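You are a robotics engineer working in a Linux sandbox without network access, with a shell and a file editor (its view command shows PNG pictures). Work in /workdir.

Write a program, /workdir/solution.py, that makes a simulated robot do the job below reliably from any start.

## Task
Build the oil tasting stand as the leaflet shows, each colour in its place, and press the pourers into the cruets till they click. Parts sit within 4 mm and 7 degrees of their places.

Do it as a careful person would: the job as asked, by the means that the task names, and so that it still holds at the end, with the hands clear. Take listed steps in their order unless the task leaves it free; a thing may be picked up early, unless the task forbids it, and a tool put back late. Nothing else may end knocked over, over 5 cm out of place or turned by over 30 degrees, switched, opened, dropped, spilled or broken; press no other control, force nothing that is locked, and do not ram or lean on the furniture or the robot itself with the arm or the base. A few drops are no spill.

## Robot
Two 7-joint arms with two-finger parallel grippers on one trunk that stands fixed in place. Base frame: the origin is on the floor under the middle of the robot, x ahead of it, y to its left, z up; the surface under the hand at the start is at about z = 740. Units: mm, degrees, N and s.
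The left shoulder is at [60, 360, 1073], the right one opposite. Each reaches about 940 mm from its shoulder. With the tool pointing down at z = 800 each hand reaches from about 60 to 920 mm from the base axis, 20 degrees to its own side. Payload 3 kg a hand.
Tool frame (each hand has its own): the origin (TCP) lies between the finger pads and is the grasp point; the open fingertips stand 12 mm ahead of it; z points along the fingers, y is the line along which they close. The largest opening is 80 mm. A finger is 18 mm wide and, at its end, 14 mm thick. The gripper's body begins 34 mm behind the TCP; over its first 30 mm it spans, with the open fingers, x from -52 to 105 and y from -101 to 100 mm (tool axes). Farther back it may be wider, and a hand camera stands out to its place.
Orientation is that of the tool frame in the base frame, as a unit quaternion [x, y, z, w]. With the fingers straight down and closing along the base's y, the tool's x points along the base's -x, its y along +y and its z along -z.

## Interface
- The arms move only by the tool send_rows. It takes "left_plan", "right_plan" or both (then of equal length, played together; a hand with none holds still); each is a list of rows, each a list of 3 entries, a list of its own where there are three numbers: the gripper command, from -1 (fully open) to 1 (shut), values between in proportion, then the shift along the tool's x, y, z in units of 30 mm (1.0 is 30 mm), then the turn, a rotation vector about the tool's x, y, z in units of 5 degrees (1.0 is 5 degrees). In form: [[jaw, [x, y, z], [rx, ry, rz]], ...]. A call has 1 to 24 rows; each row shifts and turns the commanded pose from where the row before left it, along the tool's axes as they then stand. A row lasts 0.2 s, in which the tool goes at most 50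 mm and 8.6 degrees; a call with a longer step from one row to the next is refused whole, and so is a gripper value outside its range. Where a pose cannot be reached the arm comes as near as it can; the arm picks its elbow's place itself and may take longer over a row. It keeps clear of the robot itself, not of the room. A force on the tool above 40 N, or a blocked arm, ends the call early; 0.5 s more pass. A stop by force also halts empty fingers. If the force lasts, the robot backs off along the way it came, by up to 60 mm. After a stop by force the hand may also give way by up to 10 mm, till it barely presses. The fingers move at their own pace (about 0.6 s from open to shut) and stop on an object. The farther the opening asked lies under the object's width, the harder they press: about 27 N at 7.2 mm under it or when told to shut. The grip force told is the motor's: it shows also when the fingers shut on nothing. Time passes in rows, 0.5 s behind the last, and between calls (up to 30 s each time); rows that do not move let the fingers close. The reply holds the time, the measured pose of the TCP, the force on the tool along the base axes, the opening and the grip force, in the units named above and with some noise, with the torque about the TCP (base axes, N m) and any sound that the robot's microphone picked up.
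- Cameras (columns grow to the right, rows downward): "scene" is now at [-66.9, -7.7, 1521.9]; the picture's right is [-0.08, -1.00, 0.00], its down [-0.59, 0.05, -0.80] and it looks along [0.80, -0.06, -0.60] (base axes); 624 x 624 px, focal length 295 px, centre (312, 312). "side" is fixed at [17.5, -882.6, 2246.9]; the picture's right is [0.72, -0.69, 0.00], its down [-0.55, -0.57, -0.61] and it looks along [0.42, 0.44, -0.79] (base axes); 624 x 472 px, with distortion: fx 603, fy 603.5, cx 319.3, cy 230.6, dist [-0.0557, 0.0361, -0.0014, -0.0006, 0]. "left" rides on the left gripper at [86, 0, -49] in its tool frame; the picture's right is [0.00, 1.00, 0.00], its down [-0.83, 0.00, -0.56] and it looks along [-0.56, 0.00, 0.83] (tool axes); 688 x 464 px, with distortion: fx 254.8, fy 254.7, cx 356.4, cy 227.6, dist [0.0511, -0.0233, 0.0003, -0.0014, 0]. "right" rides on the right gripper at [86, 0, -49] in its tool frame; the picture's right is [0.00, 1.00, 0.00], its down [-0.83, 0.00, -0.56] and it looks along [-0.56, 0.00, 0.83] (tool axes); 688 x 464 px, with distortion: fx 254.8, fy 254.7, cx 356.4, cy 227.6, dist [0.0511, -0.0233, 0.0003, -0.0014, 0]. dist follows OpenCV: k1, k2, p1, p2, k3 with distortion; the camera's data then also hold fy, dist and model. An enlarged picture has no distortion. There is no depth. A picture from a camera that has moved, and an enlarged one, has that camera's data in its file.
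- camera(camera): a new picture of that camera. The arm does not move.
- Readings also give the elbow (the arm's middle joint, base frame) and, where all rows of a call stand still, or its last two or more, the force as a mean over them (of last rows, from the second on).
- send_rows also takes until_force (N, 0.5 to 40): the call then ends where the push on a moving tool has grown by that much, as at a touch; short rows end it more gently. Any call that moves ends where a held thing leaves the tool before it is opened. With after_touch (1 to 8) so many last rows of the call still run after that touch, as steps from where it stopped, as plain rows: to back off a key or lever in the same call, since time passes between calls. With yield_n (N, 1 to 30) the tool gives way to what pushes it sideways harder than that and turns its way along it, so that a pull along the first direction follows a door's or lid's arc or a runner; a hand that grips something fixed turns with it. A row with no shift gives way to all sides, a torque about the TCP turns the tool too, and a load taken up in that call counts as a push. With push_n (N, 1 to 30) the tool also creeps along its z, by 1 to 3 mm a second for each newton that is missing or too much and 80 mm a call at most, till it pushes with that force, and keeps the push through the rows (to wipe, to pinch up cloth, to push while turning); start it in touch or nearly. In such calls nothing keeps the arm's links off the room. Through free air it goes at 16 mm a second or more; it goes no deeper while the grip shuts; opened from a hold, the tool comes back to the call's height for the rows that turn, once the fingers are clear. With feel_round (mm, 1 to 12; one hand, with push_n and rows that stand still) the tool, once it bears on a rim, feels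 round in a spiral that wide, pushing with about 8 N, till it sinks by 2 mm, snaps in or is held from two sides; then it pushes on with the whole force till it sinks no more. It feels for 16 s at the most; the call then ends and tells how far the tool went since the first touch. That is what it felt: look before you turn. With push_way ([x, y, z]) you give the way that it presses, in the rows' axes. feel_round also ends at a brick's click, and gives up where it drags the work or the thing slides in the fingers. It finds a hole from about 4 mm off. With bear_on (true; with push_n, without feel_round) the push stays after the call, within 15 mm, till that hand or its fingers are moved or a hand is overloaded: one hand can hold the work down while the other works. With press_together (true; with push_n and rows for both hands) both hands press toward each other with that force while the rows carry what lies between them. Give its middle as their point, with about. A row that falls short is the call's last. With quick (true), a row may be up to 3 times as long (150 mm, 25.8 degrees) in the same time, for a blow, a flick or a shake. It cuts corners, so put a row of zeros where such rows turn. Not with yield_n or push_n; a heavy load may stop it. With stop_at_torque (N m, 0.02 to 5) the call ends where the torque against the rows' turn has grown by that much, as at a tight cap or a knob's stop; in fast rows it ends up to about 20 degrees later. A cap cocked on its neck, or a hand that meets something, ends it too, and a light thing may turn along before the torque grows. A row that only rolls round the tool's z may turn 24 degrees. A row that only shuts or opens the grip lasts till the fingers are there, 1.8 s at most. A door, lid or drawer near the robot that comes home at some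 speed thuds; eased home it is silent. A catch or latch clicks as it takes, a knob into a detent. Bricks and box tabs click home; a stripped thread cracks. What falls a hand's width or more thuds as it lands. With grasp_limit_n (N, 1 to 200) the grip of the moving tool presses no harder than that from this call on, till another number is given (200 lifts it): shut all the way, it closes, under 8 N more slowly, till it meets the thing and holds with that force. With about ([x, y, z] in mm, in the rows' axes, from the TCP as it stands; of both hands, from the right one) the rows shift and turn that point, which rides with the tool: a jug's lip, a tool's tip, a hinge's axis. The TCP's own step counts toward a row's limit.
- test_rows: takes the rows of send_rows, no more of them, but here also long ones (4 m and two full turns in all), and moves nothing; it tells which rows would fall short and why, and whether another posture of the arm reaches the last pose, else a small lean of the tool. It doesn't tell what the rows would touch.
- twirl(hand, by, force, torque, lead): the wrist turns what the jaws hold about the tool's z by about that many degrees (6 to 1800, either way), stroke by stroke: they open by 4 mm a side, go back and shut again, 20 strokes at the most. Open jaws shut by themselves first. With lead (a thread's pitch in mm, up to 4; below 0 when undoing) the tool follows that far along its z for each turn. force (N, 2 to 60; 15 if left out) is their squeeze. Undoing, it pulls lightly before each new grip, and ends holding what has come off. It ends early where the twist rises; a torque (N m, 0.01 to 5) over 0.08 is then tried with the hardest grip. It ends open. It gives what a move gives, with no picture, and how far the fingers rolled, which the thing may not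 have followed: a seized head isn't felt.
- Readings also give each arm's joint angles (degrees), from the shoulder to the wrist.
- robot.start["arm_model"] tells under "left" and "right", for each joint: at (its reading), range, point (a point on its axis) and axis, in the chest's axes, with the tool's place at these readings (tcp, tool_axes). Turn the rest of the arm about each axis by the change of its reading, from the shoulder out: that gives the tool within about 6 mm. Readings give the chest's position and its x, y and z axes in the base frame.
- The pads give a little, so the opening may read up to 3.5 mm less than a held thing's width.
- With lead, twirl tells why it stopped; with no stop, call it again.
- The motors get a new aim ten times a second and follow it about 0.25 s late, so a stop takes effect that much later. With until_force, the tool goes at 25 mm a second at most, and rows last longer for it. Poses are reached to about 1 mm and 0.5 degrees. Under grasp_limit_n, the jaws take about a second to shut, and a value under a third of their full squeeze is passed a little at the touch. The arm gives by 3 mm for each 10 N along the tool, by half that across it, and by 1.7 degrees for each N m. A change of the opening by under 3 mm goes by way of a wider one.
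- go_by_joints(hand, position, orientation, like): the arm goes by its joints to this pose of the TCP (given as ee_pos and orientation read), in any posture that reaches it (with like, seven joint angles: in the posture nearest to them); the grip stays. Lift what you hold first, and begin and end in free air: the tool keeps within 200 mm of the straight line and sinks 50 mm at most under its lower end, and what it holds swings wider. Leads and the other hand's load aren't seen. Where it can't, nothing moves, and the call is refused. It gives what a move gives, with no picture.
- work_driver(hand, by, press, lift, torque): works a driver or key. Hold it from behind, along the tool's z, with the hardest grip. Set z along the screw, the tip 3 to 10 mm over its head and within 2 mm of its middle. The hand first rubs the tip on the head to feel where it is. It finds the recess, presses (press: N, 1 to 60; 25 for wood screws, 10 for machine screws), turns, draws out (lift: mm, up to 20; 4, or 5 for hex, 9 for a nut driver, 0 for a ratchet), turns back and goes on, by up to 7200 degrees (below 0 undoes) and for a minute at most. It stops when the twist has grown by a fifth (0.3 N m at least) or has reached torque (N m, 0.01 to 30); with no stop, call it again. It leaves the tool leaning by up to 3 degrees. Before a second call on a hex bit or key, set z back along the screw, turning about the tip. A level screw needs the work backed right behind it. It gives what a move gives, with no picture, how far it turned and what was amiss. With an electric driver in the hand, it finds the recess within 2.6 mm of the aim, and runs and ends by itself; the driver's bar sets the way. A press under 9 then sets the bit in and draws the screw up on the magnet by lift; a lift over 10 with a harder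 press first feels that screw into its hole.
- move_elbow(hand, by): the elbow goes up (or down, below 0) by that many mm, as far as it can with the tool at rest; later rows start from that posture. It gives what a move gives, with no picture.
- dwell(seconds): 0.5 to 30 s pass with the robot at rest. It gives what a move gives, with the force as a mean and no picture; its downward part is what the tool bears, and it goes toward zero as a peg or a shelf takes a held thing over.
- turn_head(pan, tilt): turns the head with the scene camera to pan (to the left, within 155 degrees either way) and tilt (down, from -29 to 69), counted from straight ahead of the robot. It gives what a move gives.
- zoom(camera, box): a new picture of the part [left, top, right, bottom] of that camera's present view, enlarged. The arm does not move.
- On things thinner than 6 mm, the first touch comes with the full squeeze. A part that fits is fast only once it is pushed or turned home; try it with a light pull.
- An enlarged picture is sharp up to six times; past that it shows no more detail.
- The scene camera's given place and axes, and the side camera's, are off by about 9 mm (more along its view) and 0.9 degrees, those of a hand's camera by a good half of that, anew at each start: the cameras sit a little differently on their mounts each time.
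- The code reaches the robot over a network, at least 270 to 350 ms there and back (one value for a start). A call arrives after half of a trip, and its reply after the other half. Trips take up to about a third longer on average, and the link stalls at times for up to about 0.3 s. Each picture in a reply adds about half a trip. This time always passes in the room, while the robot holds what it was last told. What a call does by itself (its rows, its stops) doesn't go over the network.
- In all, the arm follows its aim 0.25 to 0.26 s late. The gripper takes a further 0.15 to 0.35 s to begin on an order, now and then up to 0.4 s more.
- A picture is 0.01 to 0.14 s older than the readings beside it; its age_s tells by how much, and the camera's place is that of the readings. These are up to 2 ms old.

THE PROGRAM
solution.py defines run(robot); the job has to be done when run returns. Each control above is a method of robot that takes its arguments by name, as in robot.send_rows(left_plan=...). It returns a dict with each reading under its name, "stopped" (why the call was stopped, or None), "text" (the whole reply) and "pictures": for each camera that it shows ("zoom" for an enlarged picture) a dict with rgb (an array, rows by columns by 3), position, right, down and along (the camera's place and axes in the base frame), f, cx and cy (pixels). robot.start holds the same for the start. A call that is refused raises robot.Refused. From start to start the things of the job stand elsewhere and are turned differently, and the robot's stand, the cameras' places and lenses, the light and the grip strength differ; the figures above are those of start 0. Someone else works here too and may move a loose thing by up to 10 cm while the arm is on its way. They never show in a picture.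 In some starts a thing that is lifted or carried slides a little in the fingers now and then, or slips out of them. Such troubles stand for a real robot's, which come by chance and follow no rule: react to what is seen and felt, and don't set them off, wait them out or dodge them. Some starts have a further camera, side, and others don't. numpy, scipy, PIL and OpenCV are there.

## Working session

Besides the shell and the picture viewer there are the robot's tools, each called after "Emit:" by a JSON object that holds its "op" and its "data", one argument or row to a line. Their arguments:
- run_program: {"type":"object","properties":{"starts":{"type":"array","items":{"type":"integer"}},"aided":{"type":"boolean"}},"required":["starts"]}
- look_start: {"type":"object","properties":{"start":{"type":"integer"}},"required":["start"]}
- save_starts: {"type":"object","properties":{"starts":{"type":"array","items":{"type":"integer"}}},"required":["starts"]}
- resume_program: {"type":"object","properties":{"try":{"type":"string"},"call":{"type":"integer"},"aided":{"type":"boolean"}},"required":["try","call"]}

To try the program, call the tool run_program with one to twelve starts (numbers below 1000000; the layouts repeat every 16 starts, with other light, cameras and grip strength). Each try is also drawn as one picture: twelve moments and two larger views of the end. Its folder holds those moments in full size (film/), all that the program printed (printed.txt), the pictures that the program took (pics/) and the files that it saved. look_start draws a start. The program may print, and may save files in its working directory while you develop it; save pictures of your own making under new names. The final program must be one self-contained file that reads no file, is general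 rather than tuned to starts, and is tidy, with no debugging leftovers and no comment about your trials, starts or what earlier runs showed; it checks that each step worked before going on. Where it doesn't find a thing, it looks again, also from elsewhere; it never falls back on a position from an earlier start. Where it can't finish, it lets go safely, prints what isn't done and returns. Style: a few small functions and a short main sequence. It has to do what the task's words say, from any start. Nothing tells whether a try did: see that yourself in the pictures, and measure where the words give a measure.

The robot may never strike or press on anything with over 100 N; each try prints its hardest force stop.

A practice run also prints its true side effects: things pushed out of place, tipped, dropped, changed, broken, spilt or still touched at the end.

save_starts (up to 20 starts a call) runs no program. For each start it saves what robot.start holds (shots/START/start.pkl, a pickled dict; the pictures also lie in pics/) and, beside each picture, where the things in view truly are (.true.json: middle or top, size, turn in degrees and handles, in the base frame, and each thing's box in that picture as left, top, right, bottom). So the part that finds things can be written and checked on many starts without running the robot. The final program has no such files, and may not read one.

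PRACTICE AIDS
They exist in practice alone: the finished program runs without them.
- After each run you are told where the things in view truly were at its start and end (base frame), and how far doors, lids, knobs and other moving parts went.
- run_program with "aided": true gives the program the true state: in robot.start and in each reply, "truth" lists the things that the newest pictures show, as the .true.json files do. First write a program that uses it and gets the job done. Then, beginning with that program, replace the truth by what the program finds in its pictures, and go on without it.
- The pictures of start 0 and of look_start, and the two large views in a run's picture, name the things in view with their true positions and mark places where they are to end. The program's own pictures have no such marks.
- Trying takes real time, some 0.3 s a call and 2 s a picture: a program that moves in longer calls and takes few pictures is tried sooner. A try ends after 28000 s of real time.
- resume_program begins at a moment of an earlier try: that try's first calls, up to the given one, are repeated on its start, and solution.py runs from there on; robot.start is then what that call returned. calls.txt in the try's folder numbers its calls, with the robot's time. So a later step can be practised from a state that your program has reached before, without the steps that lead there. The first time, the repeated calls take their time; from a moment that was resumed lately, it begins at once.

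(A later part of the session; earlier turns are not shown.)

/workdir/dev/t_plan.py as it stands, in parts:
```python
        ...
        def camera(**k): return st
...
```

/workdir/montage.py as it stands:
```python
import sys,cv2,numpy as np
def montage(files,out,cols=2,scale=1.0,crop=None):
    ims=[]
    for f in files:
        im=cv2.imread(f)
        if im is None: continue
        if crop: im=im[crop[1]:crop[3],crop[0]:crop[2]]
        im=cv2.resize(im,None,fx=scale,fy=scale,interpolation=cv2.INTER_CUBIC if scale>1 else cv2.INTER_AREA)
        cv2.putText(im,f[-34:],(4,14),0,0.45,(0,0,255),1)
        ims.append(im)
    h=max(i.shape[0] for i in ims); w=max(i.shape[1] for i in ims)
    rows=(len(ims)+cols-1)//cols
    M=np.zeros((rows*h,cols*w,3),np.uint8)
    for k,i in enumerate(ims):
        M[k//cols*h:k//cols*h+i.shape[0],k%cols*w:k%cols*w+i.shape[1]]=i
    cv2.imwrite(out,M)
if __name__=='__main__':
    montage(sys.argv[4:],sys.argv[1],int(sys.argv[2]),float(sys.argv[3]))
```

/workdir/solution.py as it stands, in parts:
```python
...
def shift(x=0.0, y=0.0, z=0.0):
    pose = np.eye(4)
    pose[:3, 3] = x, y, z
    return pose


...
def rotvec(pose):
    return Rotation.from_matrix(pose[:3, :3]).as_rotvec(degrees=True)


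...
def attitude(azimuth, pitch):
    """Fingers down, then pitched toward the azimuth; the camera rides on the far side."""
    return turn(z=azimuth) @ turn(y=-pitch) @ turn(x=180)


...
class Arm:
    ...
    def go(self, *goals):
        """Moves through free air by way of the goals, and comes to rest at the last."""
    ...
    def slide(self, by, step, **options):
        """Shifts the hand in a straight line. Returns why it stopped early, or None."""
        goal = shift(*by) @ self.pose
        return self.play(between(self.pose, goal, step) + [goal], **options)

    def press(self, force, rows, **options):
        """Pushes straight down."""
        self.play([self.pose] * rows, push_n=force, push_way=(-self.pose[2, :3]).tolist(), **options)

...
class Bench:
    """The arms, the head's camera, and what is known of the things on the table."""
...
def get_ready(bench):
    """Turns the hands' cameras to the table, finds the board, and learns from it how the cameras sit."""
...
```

```bash
cd /workdir && cat dev/offline.py lg.py dev/t_plan.py dev/t_survey.py dev/t_bias.py; ls runs; ls start0/pics
```

```text
import sys; sys.path.insert(0,'/workdir')
from lg import *
def source(*names): return ''.join(open(f'/workdir/src/{n}.py').read() for n in names)
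def picture(n,i):
    p=dict(next(iter(load(n)[i][2]['pictures'].values()))); p['rgb']=cv2.imread(picfile(n,i))[:,:,::-1].copy(); return p
STARTS9=[(9,s) for s in (1,18,3,21,7,41,12,46)]
import os,time
exec(source(*sorted(f[:-3] for f in os.listdir('/workdir/src') if f.endswith('.py'))))
class Rig:
    """Rebuilds cameras and views from a log."""
    def __init__(s,n):
        s.n=n; s.L=load(n)
        class R: start=dict(s.L[0][2],pictures={k:dict(v,rgb=np.zeros((464,688,3) if k!='scene' else (624,624,3))) for k,v in s.L[0][2]['pictures'].items()})
        s.arms={k:Arm(R,k) for k in('left','right')}; s.cams={k:a.camera for k,a in s.arms.items()}
        s.cams['scene']=Camera(R,'scene',R.start['pictures']['scene'])
    def view(s,i):
        cam=s.L[i][1]['camera']
        if cam!='scene':
            j=i
            while cam+'_ee_pos' not in s.L[j][2]: j-=1
            s.arms[cam].read(s.L[j][2])
        return View(picture(s.n,i),s.cams[cam])
def draw(view,items,out=None,others=()):
    im=(view.rgb*170).clip(0,255).astype(np.uint8)[:,:,::-1].copy()
    for shape,pose,*c in items:
        for p in view.outline(shape,pose,others)[1]: cv2.circle(im,tuple((p*16).round().astype(int).tolist()),12,c[0] if c else (255,0,255),-1,cv2.LINE_AA,4)
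    if out: cv2.imwrite(out,im)
    return im
def sheet(ims,cols=4,scale=.7):
    for k,im in enumerate(ims): cv2.imwrite(f'v/s{k}.png',im)
    montage([f'v/s{k}.png' for k in range(len(ims))],'v/a.png',cols,scale)
def six(p): return np.r_[p[:3,3],rotvec(p)].round(2)
np.set_printoptions(precision=2)
SH=dict(tile=TILE,dish=DISH,post=POST,rail=RAIL,cruet=CRUET,sign=SIGN,pourer=POURER)
def tshape(t): return SH[t['name'].split()[-1]]
def tpose(t): return shift(*t['centre'][:2],t['foot_top_z'][0])@turn(z=t['yaw']+90)
COL=dict(lemon='yellow',basil='green',chilli='red',garlic='blue')
B=Thing(BOARD,None,'walnut',BASE)
def calibrated(n,scene_idx=None):
    r=Rig(n); S=[r.view(i) for i in tagged(n,lambda t:t['tag']=='survey')[:4]]
    q,b=find(S[:1],B,740); out=[q]
    q,b=find(S[2:3],B,740); out.append(q); sights=[(S[2],b)]
    for i in tagged(n,lambda t:t['tag']=='board'):
        v=r.view(i); q,b=find([v],B,740); sights.append((v,b)); out.append(q)
    r.board=calibrate(sights); r.S=S; r.q=np.array(out); r.sights=sights
    return r
import pickle
def cached(n):
    """Views of a run-9 start with a stored calibration."""
    f=f'/workdir/dev/cal_{n[1]}.pkl'
    if not os.path.exists(f):
        r=calibrated(n); pickle.dump((r.board,{k:(c.error,c.white) for k,c in r.cams.items()}),open(f,'wb'))
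    r=Rig(n); r.board,cal=pickle.load(open(f,'rb'))
    for k,c in r.cams.items(): c.error,c.white=cal[k]
    r.V=[r.view(i) for i in tagged(n,lambda t:t['tag']=='survey')[1:4]+tagged(n,lambda t:t['tag']=='over')]
    r.T={(t['name'],round(t['centre'][0]/20),round(t['centre'][1]/20)):t for l in r.L for t in l[2].get('truth',[])}.values()
    return r
import functools,pickle,sys,glob,cv2,numpy as np
from montage import montage
np.set_printoptions(suppress=True,precision=1,linewidth=190)
def rundir(n): return glob.glob(f'runs/{n:03d}_*' if isinstance(n,int) else f'runs/{n[0]:03d}_start{n[1]}')[0]
@functools.lru_cache(4)
def load(n): return pickle.load(open(rundir(n)+'/log.pkl','rb'))
@functools.lru_cache(64)
def picmap(n):
    files=sorted((f for f in glob.glob(f'{rundir(n)}/pics/*.png') if '/000_' not in f),key=lambda f:int(f.split('/')[-1].split('_')[0]))
    return dict(zip([i for i,l in enumerate(load(n)) if l[0] in('zoom','camera')],files))
def picfile(n,i): return picmap(n)[i]
def calls(n,a,b,name=None):
    L=load(n)
    for i in range(a,min(b+1,len(L))):
        c,kw,r,tag=L[i]
        s=[k[:-5] for k in kw if k.endswith('_plan')]
        o={k:v for k,v in kw.items() if not k.endswith('_plan') and k!='push_way'}
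        line=f'{i} {c[:5]} {o} '
        if s:
            s=s[0]; line+=f"{s[0]} n={len(kw[s+'_plan'])} {r[s+'_ee_pos']} F{r.get(s+'_mean force',r[s+'_force'])} g{r[s+'_finger_gap']} {(r['stopped'] or '')[:70]} {[v for k,v in r.items() if 'sound' in k or 'heard' in k or 'touch' in k] or ''}"
        if tag: line+=str(tag.get('tag'))
        if name and c!='send_rows': line+=str([(t['centre'],t['yaw'],t['tilt']) for t in r.get('truth',[]) if name in t['name']])
        print(line)
def changes(n,name):
    last=None
    for i,(c,kw,r,tag) in enumerate(load(n)):
        v=[(t['centre'],t['yaw'],t['tilt']) for t in r.get('truth',[]) if name in t['name']]
        if v and v!=last: print(i,tag and (tag.get('tag'),tag.get('name')),v); last=v
def show(n,idx,cols=4,scale=.7): montage([picfile(n,i) for i in idx],'v/a.png',cols,scale)
def tagged(n,f): return [i for i,l in enumerate(load(n)) if l[3] and f(l[3])]
if __name__=='__main__': exec(sys.argv[1])
"""Kinematic dry run of the planner on true layouts."""
from offline import *
import json
def LOG(*a): pass
def layout(s):
    seen={}
    for f in glob.glob(f'/workdir/shots/{s}/pics/*.true.json'):
        j=json.load(open(f)); j=j if isinstance(j,list) else j.get('things',j)
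        for t in j: seen[(t['name'],tuple(np.round(t['centre'][:2])))]=t
    return list(seen.values())
def fake(s):
    st=pickle.load(open(f'/workdir/shots/{s}/start.pkl','rb'))
    class R:
        start=st
        def turn_head(**k): pass
        def camera(**k): return st
    b=Bench(R); b.colours=COLOURS; b.board.pose=shift(720,-50,740); T=layout(s)
    b.fixtures.append(Thing(LEAFLET,shift(975,-100,740)))
    for k,p in enumerate(b.parts):
        if p.kind is POURERS: pose=shift(610+56.67*(k%4),190,758)
        elif p.kind is TILES: pose=shift(640+50*((k+s)%4),-465,745)
        else: t=next(t for t in T if t['name'].endswith(p.kind.name) and COL.get(t['name'].split()[0],p.colour)==p.colour and not t.get('used')); t['used']=1; pose=tpose(t)
        b.note(p,pose if p.kind.yaws else shift(*pose[:3,3]))
    for a in b.arms:
        a.pose=a.rest; a.corners=0
        def go(*g,a=a):
            a.corners=max(a.corners,len(g)); a.top=max(p[2,3] for p in g); a.pose=g[-1]
        a.go=go
    return b
def dry(b):
    out=''
    for kind in STEPS:
        out+=f'\n  {kind.name}:'
        while b.loose(kind):
            try:
                p=choose(b,kind); a=p.arm; a.corners=0; up=shift(z=rise(p.part,p.grip))
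                a.opening=a.gap=p.grip.opening; take=p.part.pose@turn(y=-p.grip.tip)@p.take
                travel(b,a,up@take); a.opening=0; a.gap=p.grip.width; a.carry(p.part,a.pose@inv(p.take))
                goal=b.place(kind,p.seat)@turn(z=p.spin); travel(b,a,shift(z=kind.entry+10)@goal@p.take); a.load=None
                p.part.pose,p.part.seat=goal,p.seat; a.pose=up@goal@p.take; a.opening=a.gap=p.grip.width+8
                az=heading(p.take@turn(z=-90))-90
                out+=f" [{p.seat}{a.side[0]} c{p.cost:.0f} az{wrap(az):.0f}>{wrap(az+p.spin):.0f} p{180-lean(p.take):.0f} g{kind.grips.index(p.grip)}{' SIDE' if a.corners>3 else ''} z{a.top:.0f}]"
            except Trouble as e:
                out+=f' TROUBLE {e} {[(str(q),q.pose[:2,3].round()) for q in b.loose(kind)]}'
                free=[i for i in range(len(kind.seats)) if i not in [q.seat for q in b.parts if q.kind is kind]]
                for q,i in zip(b.loose(kind),free): q.pose,q.seat=b.place(kind,i),i
                for a in b.arms: a.pose=a.rest; a.load=None
    return out
if __name__=='__main__':
    for s in map(int,sys.argv[1:]):
        t0=time.time(); o=dry(fake(s)); print(s,round(time.time()-t0),o,flush=True)
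from offline import *
for n in STARTS9[int(sys.argv[1])::2]:
    t0=time.time(); r=cached(n); b=r.board; table=b[2,3]; T=r.L[0][2]['truth']+[t for l in r.L for t in l[2].get('truth',[])]
    V=r.V
    print(n,six(b),round(time.time()-t0))
    lf=read_leaflet(V[1],table)
    others=[Thing(BOARD,b),Thing(LEAFLET,lf[1])]; line=''; t0=time.time()
    for kind in(RAILS,SIGNS,CRUETS,DISHES,POSTS,TILES,POURERS):
        for k in range(len(kind.seats)):
            c=kind.colour or list(COL.values())[k]; part=Thing(kind.shape,None,c,kind)
            q,p=find(V,part,table,others)
            if p is None: line+=f' {kind.name} NONE'; continue
            tr=[tpose(t) for t in T if t['name'].endswith(kind.name) and COL.get(t['name'].split()[0],c)==c] or [shift(x,190,758) for x in(610,666.7,723.3,780)]
            e=min(np.linalg.norm((t-p)[:2,3]) for t in tr)
            line+=f" {kind.name[:3]} {q:.2f} {e:.0f};"+(str(p[:2,3].round()) if e>7 else ""); part.pose=p; others+=[part]+racked(kind,p)
    ex=[f"{kind.name[:3]} {find(V,Thing(kind.shape,None,c,kind),table,others)[0]:.2f}" for kind,c in((POSTS,'oak'),(POURERS,'steel'),(CRUETS,'green'),(TILES,'yellow'),(DISHES,'yellow'),(DISHES,'green'),(TILES,'red'))]
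    print('  ',line,'EXTRA',ex,round(time.time()-t0),flush=True)
from offline import *
# residuals of each edge group of the board, in mm outward, with the board held at its true pose
def groups(p):
    g=np.full(len(p),'',object); top=p[:,2]>23.9
    g[top&(p[:,0]>93.9)]='far top'; g[top&(p[:,0]<-93.9)]='near top'; g[top&(np.abs(p[:,1])>179.9)]='side top'; g[~top]='low'
    inner=top&(g=='')
    g[inner&(p[:,0]<-70)]='slot'; g[inner&(p[:,0]>-70)&(p[:,0]<0)]='dish'; g[inner&(p[:,0]>0)]='hole'
    return g
for n in STARTS9[int(sys.argv[1])::2]:
    r=cached(n); V=[r.view(i) for i in tagged(n,lambda t:t['tag']=='board')]; b=r.board
    M=[v.match(BOARD,settle(v,BOARD,b,(1,1,1,.2,.2,.2)),(),.8) for v in V]; cams=[r.cams['left'],r.cams['right']]
    def res(x,free,zfix):
        B=shift(x[0],x[1],740 if zfix else x[2])@turn(z=x[3]); out=[]
        for v,m in zip(V,M):
            k=cams.index(v.camera); p=m[0].copy(); g=groups(p); q=x[16:]*free
            p[g=='far top',0]+=q[0]; p[g=='near top',0]-=q[1]; p[:,1]+=np.sign(p[:,1])*q[2]*(g=='side top'); p[g=='low',2]+=q[3]
            p[g=='slot',0]+=q[4]; p[g=='hole',0]+=q[5]; p[:,1]*=1+q[6]/100*np.isin(g,['slot','dish','hole'])
            out.append(v.misfit((p,)+m[1:],B,v.given@nudge(x[4+6*k:10+6*k]))*m[3])
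        return np.concatenate(out+[x[4:16]/np.tile([5,5,5,.5,.5,.5],2),x[16:]])
    x0=np.r_[b[:3,3],heading(b),six(cams[0].error),six(cams[1].error),np.zeros(7)]
    for free,zfix in((0,0),(0,1),(1,0),(1,1)):
        s=least_squares(res,x0,args=(free,zfix),loss='cauchy',max_nfev=25)
        print(n,free,zfix,round(s.cost),s.x[:4].round(2),s.x[16:].round(2) if free else s.x[4:16].round(1),flush=True)
002_start0
003_start0
004_start0
006_start0
007_start0
008_start0
008_start16
009_start1
009_start12
009_start18
009_start21
009_start3
009_start41
009_start46
009_start7
010_start0
010_start17
010_start35
010_start52
000_left.json
000_left.png
000_right.json
000_right.png
000_scene.json
000_scene.png
000_side.json
000_side.png
```

View /workdir/start0/pics/000_side.png

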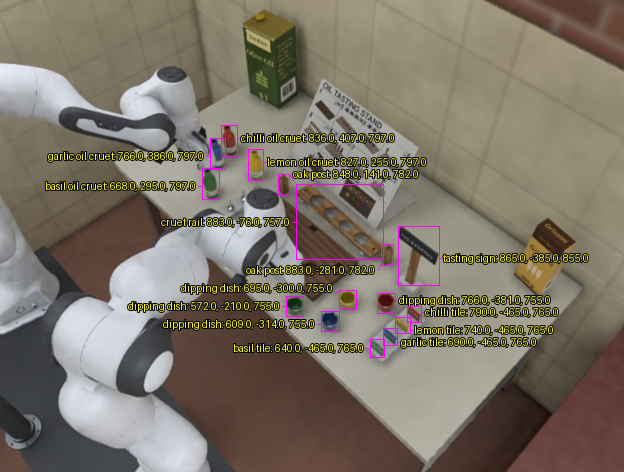

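```bash
cd /workdir && export OMP_NUM_THREADS=1 OPENBLAS_NUM_THREADS=1; ls runs/010_start0 runs/010_start0/film; ls v | head -50; python3 dev/notes.py "tell((10,0),name='pourer')"
```

```text
runs/010_start0:
calls.txt
film
film.png
log.pkl
notes.pkl
pics
printed.txt
solution.py

runs/010_start0/film:
00_0s.png
01_37s.png
02_67s.png
03_135s.png
04_189s.png
05_235s.png
06_327s.png
07_423s.png
08_607s.png
09_901s.png
10_1005s.png
11_1168s.png
a.png
b.png
c.png
l0.png
l0_pre.png
l0_side.png
l1.png
l10.png
l11.png
l12.png
l13.png
l14.png
l15.png
l16.png
l17.png
l18.png
l19.png
l1_cruet.png
l1_held.png
l2.png
l20.png
l21.png
l22.png
l23.png
l24.png
l2_held.png
l2_pourer.png
l3.png
l3_hover.png
l3_pourers.png
l4.png
l4_down.png
l4_post.png
l5.png
l5_after.png
l5_leaflet.png
l6.png
l6_rail.png
l7.png
l7_sign.png
l8.png
l8_tiles.png
l9.png
o0.txt
o1.txt
s0.png
s1.png
s10.png
s2.png
s3.png
392 plan steel pourer (3.41)(612 191 756) right (0, 0, 3) 0 [  7. -24.  30.] 15
396 pre steel pourer (0.61) d(-1.2 -1.3 0.0) r(0.0 0.0 0.0) 
398 down steel pourer  d(-0.4 0.5 -1.6) r(0.2 0.1 -0.0) 
403 hold steel pourer (0.71 0.70) d(0.7 -0.3 0.9) r(0.1 -0.0 -0.0) 
406 aim steel pourer  d(0.3 -0.4 15.5) r(0.0 -0.1 -0.4) 
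407 lowered steel pourer  d(1.0 -0.2 1.9) r(0.0 -0.1 -0.4) 
408 yield steel pourer  d(1.4 -0.0 1.6) r(0.1 -0.3 -0.3) 
409 pressed steel pourer (10.00) d(1.2 -0.1 1.5) r(0.1 -0.5 -0.3) 
410 pressed steel pourer (18.00) d(1.4 0.1 1.4) r(0.2 -0.7 -0.4) 
413 after steel pourer (0.75) d(0.1 -0.0 0.0) r(0.0 0.0 0.0) 
413 plan steel pourer (3.43)(667 190 756) left (0, 0, 3) 0 [ -0. -25.  -0.] 15
417 pre steel pourer (0.42) d(3.7 -0.0 0.0) r(0.0 0.0 0.0) 
419 down steel pourer  d(-0.5 0.2 0.8) r(0.1 0.0 0.0) 
423 hold steel pourer (0.62 0.63) d(-3.1 1.4 0.7) r(-0.2 -0.5 -0.0) 
426 aim steel pourer  d(-0.2 0.5 16.6) r(-0.2 0.2 0.2) 
427 lowered steel pourer  d(0.2 -0.1 0.9) r(-0.3 0.1 0.3) 
430 after steel pourer (0.76) d(-2.0 -1.0 0.0) r(0.0 0.0 0.0) snap
430 plan steel pourer (3.38)(723 190 756) left (0, 0, 3) 0 [ -0. -35.  -0.] 0
432 pre steel pourer (0.53) d(-0.7 0.2 0.0) r(0.0 0.0 0.0) 
434 down steel pourer  d(-0.9 -0.3 -0.3) r(0.2 0.1 -0.3) 
439 hold steel pourer (0.53 0.60) d(1.1 -0.6 0.2) r(0.2 -0.8 -0.0) 
442 aim steel pourer  d(-0.0 0.4 16.3) r(0.1 -0.0 -0.1) 
443 lowered steel pourer  d(0.9 -0.1 0.5) r(0.2 -0.0 -0.0) 
446 after steel pourer (0.79) d(-0.0 0.2 0.0) r(0.0 0.0 0.0) snap
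446 plan steel pourer (6.24)(779 189 756) left (0, 0, 3) 0 [ 3. -5. 60.] -60
449 pre steel pourer (0.39) d(1.2 6.3 0.0) r(0.0 0.0 0.0) 
449 plan steel pourer (5.38)(781 196 756) left (0, 0, 3) 0 [ 5. -9. 60.] -60
452 pre steel pourer (0.41) d(2.0 1.4 0.0) r(0.0 0.0 0.0) 
454 down steel pourer  d(0.9 -0.7 1.1) r(-0.3 -0.0 0.1) 
459 hold steel pourer (0.42 0.59) d(-7.9 2.0 1.3) r(1.6 0.8 0.0) 
461 hold steel pourer (0.56 0.56) d(0.1 0.4 -0.3) r(0.1 -1.1 -0.0) 
465 aim steel pourer  d(0.0 -0.5 16.2) r(-0.1 -0.2 0.0) 
466 lowered steel pourer  d(0.9 -0.4 0.9) r(-0.1 -0.2 0.0) 
469 after steel pourer (0.70) d(0.1 0.2 0.0) r(0.0 0.0 0.0) snap
```

```bash
cd /workdir && export OMP_NUM_THREADS=1 OPENBLAS_NUM_THREADS=1; rm -f v/a.png; python3 dev/notes.py "
n=(10,0)
sheet([overlay(n,c) for c in (396,403,417,423,449,459)],2,1.0)"
```

```text
(no output)
```

View /workdir/v/a.png

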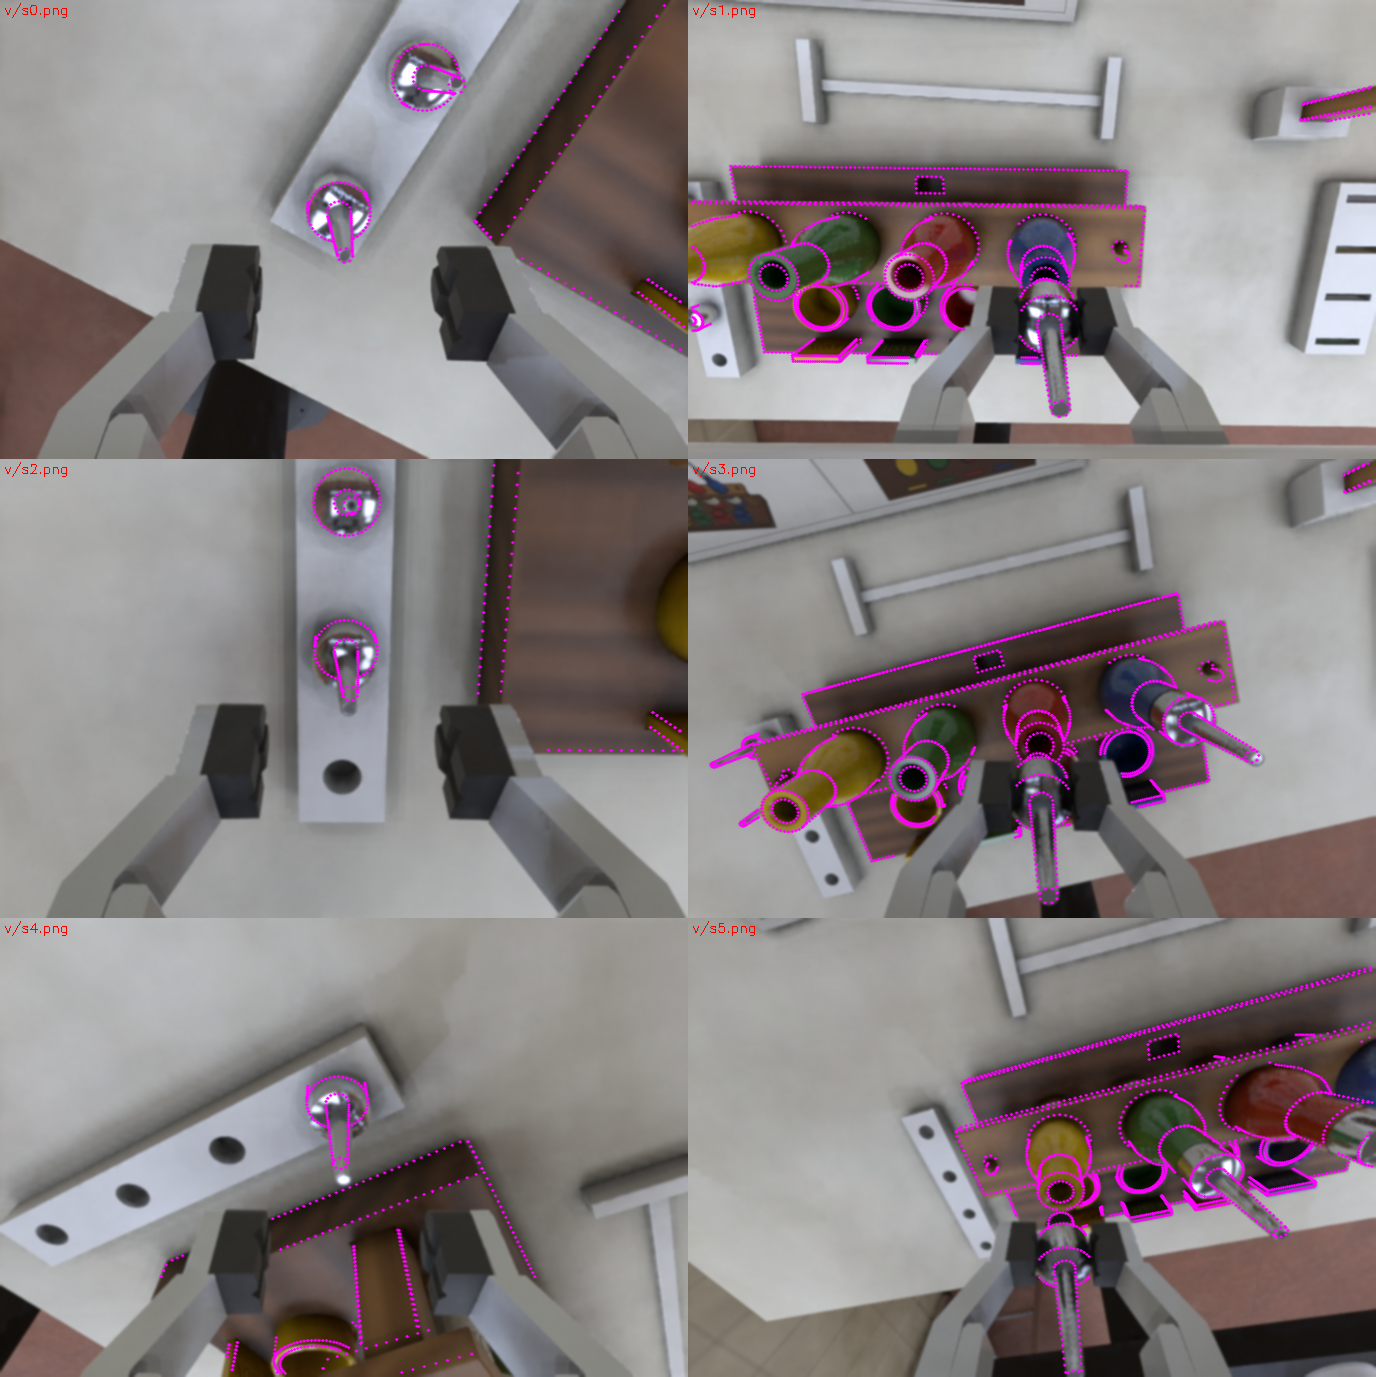

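View /workdir/v/l5_leaflet.png

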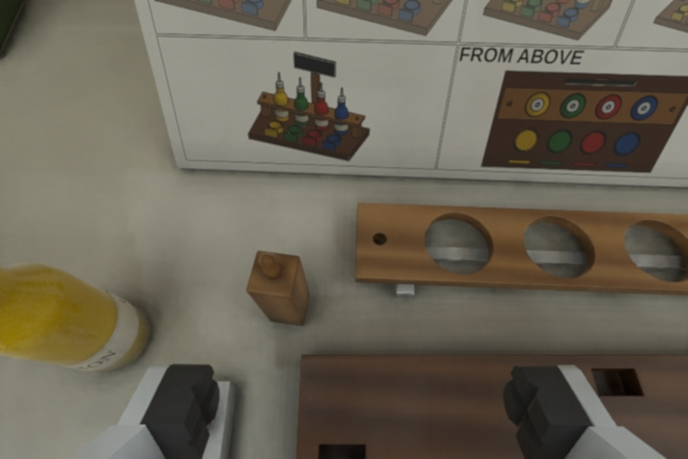

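```bash
cd /workdir && cat > dev/exp3.py <<'EOF'

def run(robot):
    bench = Bench(robot)
    get_ready(bench)
    print('board', bench.board.pose[:3,3].round(2), [(a.side, np.r_[a.camera.error[:3,3], rotvec(a.camera.error)].round(2)) for a in bench.arms])
    for arm in bench.arms:
        for (x, y, z, az, pitch, op) in [(20, 60, 24, 0, 0, 0), (20, 60, 24, 0, 0, 44), (20, 60, 24, 0, 30, 0), (-130, 60, 0, 0, 0, 0), (20, -60, 24, 0, 20, 0)]:
            arm.opening = op
            tips = 12 * np.cos(np.radians(pitch)) + 9 * abs(np.sin(np.radians(pitch)))
            p = bench.board.pose @ shift(x, y * arm.outward, z + tips) @ attitude(az, pitch)
            arm.go(shift(z=50) @ p, shift(z=8) @ p)
            st = arm.slide((0, 0, -14), 1, until_force=2)
            z1 = arm.pose[2, 3]
            arm.press(4, 5)
            r = robot.dwell(seconds=0.5)
            print(arm.side, x, y, z, pitch, op, 'touch', round(z1 - tips - z, 2), 'pressed', round(arm.pose[2, 3] - tips - z, 2), r[arm.side + '_force'], (st or '')[:40])
            arm.go(shift(z=50) @ p)
        arm.go(arm.rest)
EOF
cat src/*.py dev/exp3.py dev/record.py > solution.py && python3 -m py_compile solution.py
```

```text
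(no output)
```

Emit:
{"op": "run_program", "data": {
  "starts": [0,17,35,52],
  "aided": true
}}

```text
start 0: the program ran to its end; ended at 213 s after 95 calls; force stops 0; side effects: none; picture: runs/011_start0/film.png
truly, at the start (base frame, mm): oak post middle [848.0, 141.0, 782.0], turned -98.0 degrees; oak post middle [883.0, -281.0, 782.0], turned -118.0 degrees; cruet rail middle [883.0, -76.0, 757.0], turned -92.0 degrees; lemon oil cruet middle [827.0, 255.0, 797.0], turned -85.0 degrees; dipping dish middle [695.0, -300.0, 755.0], turned -79.0 degrees; lemon tile middle [740.0, -465.0, 765.0], turned -90.0 degrees; basil oil cruet middle [668.0, 295.0, 797.0], turned -106.0 degrees; dipping dish middle [572.0, -210.0, 755.0], turned -115.0 degrees; basil tile middle [640.0, -465.0, 765.0], turned -90.0 degrees; chilli oil cruet middle [836.0, 407.0, 797.0], turned -83.0 degrees; dipping dish middle [766.0, -381.0, 755.0], turned -80.0 degrees; chilli tile middle [790.0, -465.0, 765.0], turned -90.0 degrees; garlic oil cruet middle [766.0, 386.0, 797.0], turned -90.0 degrees; dipping dish middle [609.0, -314.0, 755.0], turned -100.0 degrees; garlic tile middle [690.0, -465.0, 765.0], turned -90.0 degrees; tasting sign middle [865.0, -385.0, 855.0], turned -90.0 degrees
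truly, at the end (base frame, mm): oak post middle [848.0, 141.0, 782.0], turned -98.0 degrees; oak post middle [883.0, -281.0, 782.0], turned -118.0 degrees; cruet rail middle [883.0, -76.0, 757.0], turned -92.0 degrees; lemon oil cruet middle [827.0, 255.0, 797.0], turned -85.0 degrees; dipping dish middle [695.0, -300.0, 755.0], turned -79.0 degrees; lemon tile middle [740.0, -465.0, 765.0], turned -90.0 degrees; basil oil cruet middle [668.0, 295.0, 797.0], turned -106.0 degrees; dipping dish middle [572.0, -210.0, 755.0], turned -115.0 degrees; basil tile middle [640.0, -465.0, 765.0], turned -90.0 degrees; chilli oil cruet middle [836.0, 407.0, 797.0], turned -83.0 degrees; dipping dish middle [766.0, -381.0, 755.0], turned -80.0 degrees; chilli tile middle [790.0, -465.0, 765.0], turned -90.0 degrees; garlic oil cruet middle [766.0, 386.0, 797.0], turned -90.0 degrees; dipping dish middle [609.0, -314.0, 755.0], turned -100.0 degrees; garlic tile middle [690.0, -465.0, 765.0], turned -90.0 degrees; tasting sign middle [865.0, -385.0, 855.0], turned -90.0 degrees
board [719.8 -50.9 738. ] [('left', array([-4.7, -1.1,  4.2, -0.2, -0. ,  0. ])), ('right', array([-7.3,  4. ,  2.5, -0.6,  0.3, -0.3]))]
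left 20 60 24 0 0 touch 740.4 pressed 740.4 [-0.5, -2.2, 3.6] stopped in row 8 (left hand): the force 
left 20 60 24 0 44 touch 740.2 pressed 740.4 [-0.2, -0.3, 3.8] stopped in row 9 (left hand): the force 
left 20 60 24 30 0 touch 740.11 pressed 740.11 [-0.7, 1.0, 3.8] stopped in row 7 (left hand): the force 
left -130 60 0 0 0 touch 740.5 pressed 740.4 [-1.2, 1.3, 3.6] stopped in row 9 (left hand): the force 
left 20 -60 24 20 0 touch 740.05 pressed 740.05 [-0.7, -0.4, 2.9] stopped in row 9 (left hand): the force 
right 20 60 24 0 0 touch 740.3 pressed 740.3 [-1.1, -0.8, 3.9] stopped in row 7 (right hand): the force
right 20 60 24 0 44 touch 740.5 pressed 740.4 [-1.8, -0.4, 3.9] stopped in row 7 (right hand): the force
right 20 60 24 30 0 touch 740.21 pressed 740.21 [-0.9, -0.1, 4.3] stopped in row 8 (right hand): the force
right -130 60 0 0 0 touch 740.3 pressed 740.3 [1.5, -0.8, 3.6] stopped in row 8 (right hand): the force
right 20 -60 24 20 0 touch 740.35 pressed 740.35 [-0.9, -0.3, 3.1] stopped in row 10 (right hand): the forc
calls 96 robot time 212.5 cpu 19

start 17: the program ran to its end; ended at 197 s after 88 calls; force stops 0; side effects: none; picture: runs/011_start17/film.png
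truly, at the start (base frame, mm): oak post middle [850.0, 166.0, 782.0], turned -103.0 degrees; oak post middle [878.0, -246.0, 782.0], turned -80.0 degrees; cruet rail middle [884.0, -43.0, 757.0], turned -90.0 degrees; lemon oil cruet middle [845.0, 260.0, 797.0], turned -126.0 degrees; dipping dish middle [725.0, -288.0, 755.0], turned -111.0 degrees; lemon tile middle [740.0, -465.0, 765.0], turned -90.0 degrees; basil oil cruet middle [678.0, 304.0, 797.0], turned -60.0 degrees; dipping dish middle [622.0, -293.0, 755.0], turned -72.0 degrees; basil tile middle [640.0, -465.0, 765.0], turned -90.0 degrees; chilli oil cruet middle [833.0, 365.0, 797.0], turned -77.0 degrees; dipping dish middle [727.0, -380.0, 755.0], turned -89.0 degrees; chilli tile middle [790.0, -465.0, 765.0], turned -90.0 degrees; garlic oil cruet middle [712.0, 412.0, 797.0], turned -67.0 degrees; dipping dish middle [639.0, -378.0, 755.0], turned -104.0 degrees; garlic tile middle [690.0, -465.0, 765.0], turned -90.0 degrees; tasting sign middle [865.0, -385.0, 855.0], turned -90.0 degrees
truly, at the end (base frame, mm): oak post middle [850.0, 166.0, 782.0], turned -103.0 degrees; oak post middle [878.0, -246.0, 782.0], turned -80.0 degrees; cruet rail middle [884.0, -43.0, 757.0], turned -90.0 degrees; lemon oil cruet middle [845.0, 260.0, 797.0], turned -126.0 degrees; dipping dish middle [725.0, -288.0, 755.0], turned -111.0 degrees; lemon tile middle [740.0, -465.0, 765.0], turned -90.0 degrees; basil oil cruet middle [678.0, 304.0, 797.0], turned -60.0 degrees; dipping dish middle [622.0, -293.0, 755.0], turned -72.0 degrees; basil tile middle [640.0, -465.0, 765.0], turned -90.0 degrees; chilli oil cruet middle [833.0, 365.0, 797.0], turned -77.0 degrees; dipping dish middle [727.0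, -380.0, 755.0], turned -89.0 degrees; chilli tile middle [790.0, -465.0, 765.0], turned -90.0 degrees; garlic oil cruet middle [712.0, 412.0, 797.0], turned -67.0 degrees; dipping dish middle [639.0, -378.0, 755.0], turned -104.0 degrees; garlic tile middle [690.0, -465.0, 765.0], turned -90.0 degrees; tasting sign middle [865.0, -385.0, 855.0], turned -90.0 degrees
board [719.  -49.9 738.2] [('left', array([ 4.5, -6. , -3.8, -0.2,  0.7, -0.3])), ('right', array([-0. ,  0.1, -7.8, -0.8,  0.1, -0.5]))]
left 20 60 24 0 0 touch 740.4 pressed 740.3 [-2.0, 1.5, 4.0] stopped in row 9 (left hand): the force 
left 20 60 24 0 44 touch 740.5 pressed 740.3 [-2.4, 1.6, 5.7] stopped in row 8 (left hand): the force 
left 20 60 24 30 0 touch 740.31 pressed 740.31 [-0.1, 0.0, 3.3] stopped in row 8 (left hand): the force 
left -130 60 0 0 0 touch 740.4 pressed 740.4 [-0.6, 1.7, 3.9] stopped in row 7 (left hand): the force 
left 20 -60 24 20 0 touch 740.25 pressed 740.25 [-0.4, 1.1, 2.7] stopped in row 9 (left hand): the force 
right 20 60 24 0 0 touch 740.3 pressed 740.3 [-2.2, 0.2, 4.0] stopped in row 8 (right hand): the force
right 20 60 24 0 44 touch 740.3 pressed 740.3 [-1.5, -1.4, 4.1] stopped in row 8 (right hand): the force
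right 20 60 24 30 0 touch 740.01 pressed 740.01 [-0.9, -0.4, 4.0] stopped in row 8 (right hand): the force
right -130 60 0 0 0 touch 740.4 pressed 740.4 [-0.7, -0.6, 2.8] stopped in row 7 (right hand): the force
right 20 -60 24 20 0 touch 740.15 pressed 740.15 [-0.8, -1.7, 3.1] stopped in row 9 (right hand): the force
calls 89 robot time 196.7 cpu 19

start 35: the program ran to its end; ended at 188 s after 81 calls; force stops 0; side effects: none; picture: runs/011_start35/film.png
truly, at the start (base frame, mm): oak post middle [837.0, 213.0, 782.0], turned -115.0 degrees; oak post middle [893.0, -275.0, 782.0], turned -108.0 degrees; cruet rail middle [892.0, -49.0, 757.0], turned -89.0 degrees; lemon oil cruet middle [921.0, 269.0, 797.0], turned -117.0 degrees; dipping dish middle [750.0, -303.0, 755.0], turned -61.0 degrees; lemon tile middle [740.0, -465.0, 765.0], turned -90.0 degrees; basil oil cruet middle [757.0, 285.0, 797.0], turned -103.0 degrees; dipping dish middle [662.0, -292.0, 755.0], turned -119.0 degrees; basil tile middle [640.0, -465.0, 765.0], turned -90.0 degrees; chilli oil cruet middle [833.0, 324.0, 797.0], turned -104.0 degrees; dipping dish middle [732.0, -397.0, 755.0], turned -112.0 degrees; chilli tile middle [790.0, -465.0, 765.0], turned -90.0 degrees; garlic oil cruet middle [674.0, 300.0, 797.0], turned -129.0 degrees; dipping dish middle [574.0, -385.0, 755.0], turned -119.0 degrees; garlic tile middle [690.0, -465.0, 765.0], turned -90.0 degrees; tasting sign middle [865.0, -385.0, 855.0], turned -90.0 degrees
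truly, at the end (base frame, mm): oak post middle [837.0, 213.0, 782.0], turned -115.0 degrees; oak post middle [893.0, -275.0, 782.0], turned -108.0 degrees; cruet rail middle [892.0, -49.0, 757.0], turned -89.0 degrees; lemon oil cruet middle [921.0, 269.0, 797.0], turned -117.0 degrees; dipping dish middle [750.0, -303.0, 755.0], turned -61.0 degrees; lemon tile middle [740.0, -465.0, 765.0], turned -90.0 degrees; basil oil cruet middle [757.0, 285.0, 797.0], turned -103.0 degrees; dipping dish middle [662.0, -292.0, 755.0], turned -119.0 degrees; basil tile middle [640.0, -465.0, 765.0], turned -90.0 degrees; chilli oil cruet middle [833.0, 324.0, 797.0], turned -104.0 degrees; dipping dish middle [732.0, -397.0, 755.0], turned -112.0 degrees; chilli tile middle [790.0, -465.0, 765.0], turned -90.0 degrees; garlic oil cruet middle [674.0, 300.0, 797.0], turned -129.0 degrees; dipping dish middle [574.0, -385.0, 755.0], turned -119.0 degrees; garlic tile middle [690.0, -465.0, 765.0], turned -90.0 degrees; tasting sign middle [865.0, -385.0, 855.0], turned -90.0 degrees
board [719.7 -49.7 737.5] [('left', array([-0.2, -0.5, -3.9, -0. ,  0.1, -0.4])), ('right', array([-1.7, -0.1, -2.7,  0.3,  0.6,  0.4]))]
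left 20 60 24 0 0 touch 740.4 pressed 740.4 [2.6, 0.1, 2.3] stopped in row 8 (left hand): the force 
left 20 60 24 0 44 touch 740.4 pressed 740.3 [-1.3, 0.1, 3.4] stopped in row 8 (left hand): the force 
left 20 60 24 30 0 touch 740.21 pressed 740.21 [-1.6, 1.2, 3.1] stopped in row 9 (left hand): the force 
left -130 60 0 0 0 touch 740.3 pressed 740.3 [-2.4, 0.8, 5.5] stopped in row 7 (left hand): the force 
left 20 -60 24 20 0 touch 740.15 pressed 740.15 [-0.8, 0.8, 3.0] stopped in row 8 (left hand): the force 
right 20 60 24 0 0 touch 740.3 pressed 740.2 [-1.9, 0.4, 4.1] stopped in row 7 (right hand): the force
right 20 60 24 0 44 touch 740.6 pressed 740.4 [-1.3, -0.6, 3.4] stopped in row 6 (right hand): the force
right 20 60 24 30 0 touch 740.21 pressed 740.21 [-0.9, -0.5, 3.7] stopped in row 7 (right hand): the force
right -130 60 0 0 0 touch 740.5 pressed 740.5 [-1.6, -1.8, 4.7] stopped in row 7 (right hand): the force
right 20 -60 24 20 0 touch 740.45 pressed 740.45 [-1.2, -1.1, 4.0] stopped in row 9 (right hand): the force
calls 82 robot time 188.2 cpu 18

start 52: the program ran to its end; ended at 191 s after 84 calls; force stops 0; side effects: none; picture: runs/011_start52/film.png
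truly, at the start (base frame, mm): oak post middle [900.0, 145.0, 782.0], turned -70.0 degrees; oak post middle [820.0, -312.0, 782.0], turned -100.0 degrees; cruet rail middle [869.0, -70.0, 757.0], turned -92.0 degrees; lemon oil cruet middle [901.0, 247.0, 797.0], turned -76.0 degrees; dipping dish middle [725.0, -281.0, 755.0], turned -53.0 degrees; lemon tile middle [740.0, -465.0, 765.0], turned -90.0 degrees; basil oil cruet middle [831.0, 283.0, 797.0], turned -75.0 degrees; dipping dish middle [557.0, -252.0, 755.0], turned -91.0 degrees; basil tile middle [640.0, -465.0, 765.0], turned -90.0 degrees; chilli oil cruet middle [749.0, 284.0, 797.0], turned -101.0 degrees; dipping dish middle [707.0, -380.0, 755.0], turned -79.0 degrees; chilli tile middle [790.0, -465.0, 765.0], turned -90.0 degrees; garlic oil cruet middle [758.0, 385.0, 797.0], turned -97.0 degrees; dipping dish middle [579.0, -370.0, 755.0], turned -100.0 degrees; garlic tile middle [690.0, -465.0, 765.0], turned -90.0 degrees; tasting sign middle [865.0, -385.0, 855.0], turned -90.0 degrees
truly, at the end (base frame, mm): oak post middle [900.0, 145.0, 782.0], turned -70.0 degrees; oak post middle [820.0, -312.0, 782.0], turned -100.0 degrees; cruet rail middle [869.0, -70.0, 757.0], turned -92.0 degrees; lemon oil cruet middle [901.0, 247.0, 797.0], turned -76.0 degrees; dipping dish middle [725.0, -281.0, 755.0], turned -53.0 degrees; lemon tile middle [740.0, -465.0, 765.0], turned -90.0 degrees; basil oil cruet middle [831.0, 283.0, 797.0], turned -75.0 degrees; dipping dish middle [557.0, -252.0, 755.0], turned -91.0 degrees; basil tile middle [640.0, -465.0, 765.0], turned -90.0 degrees; chilli oil cruet middle [749.0, 284.0, 797.0], turned -101.0 degrees; dipping dish middle [707.0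, -380.0, 755.0], turned -79.0 degrees; chilli tile middle [790.0, -465.0, 765.0], turned -90.0 degrees; garlic oil cruet middle [758.0, 385.0, 797.0], turned -97.0 degrees; dipping dish middle [579.0, -370.0, 755.0], turned -100.0 degrees; garlic tile middle [690.0, -465.0, 765.0], turned -90.0 degrees; tasting sign middle [865.0, -385.0, 855.0], turned -90.0 degrees
board [718.6 -51.  739. ] [('left', array([-5. , -1.9, -6.3,  0.6,  1.3, -0.6])), ('right', array([-3.2, -4.5,  1.1,  0.1,  0.6,  0.2]))]
left 20 60 24 0 0 touch 740.2 pressed 740.1 [-2.5, 0.4, 4.0] stopped in row 9 (left hand): the force 
left 20 60 24 0 44 touch 740.3 pressed 740.3 [-0.9, 0.1, 3.1] stopped in row 9 (left hand): the force 
left 20 60 24 30 0 touch 740.31 pressed 740.31 [-1.2, 0.7, 3.7] stopped in row 9 (left hand): the force 
left -130 60 0 0 0 touch 740.1 pressed 740.1 [-1.6, 1.6, 4.3] stopped in row 9 (left hand): the force 
left 20 -60 24 20 0 touch 740.35 pressed 740.35 [-1.3, 1.2, 3.2] stopped in row 11 (left hand): the force
right 20 60 24 0 0 touch 740.4 pressed 740.4 [-2.6, -0.6, 4.1] stopped in row 9 (right hand): the force
right 20 60 24 0 44 touch 740.4 pressed 740.3 [-1.6, 0.1, 3.1] stopped in row 9 (right hand): the force
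right 20 60 24 30 0 touch 740.31 pressed 740.31 [-0.9, -0.6, 3.3] stopped in row 10 (right hand): the forc
right -130 60 0 0 0 touch 740.3 pressed 740.3 [-0.1, -0.9, 3.1] stopped in row 9 (right hand): the force
right 20 -60 24 20 0 touch 740.45 pressed 740.45 [-0.4, 0.9, 3.2] stopped in row 10 (right hand): the forc
calls 85 robot time 190.6 cpu 19
```

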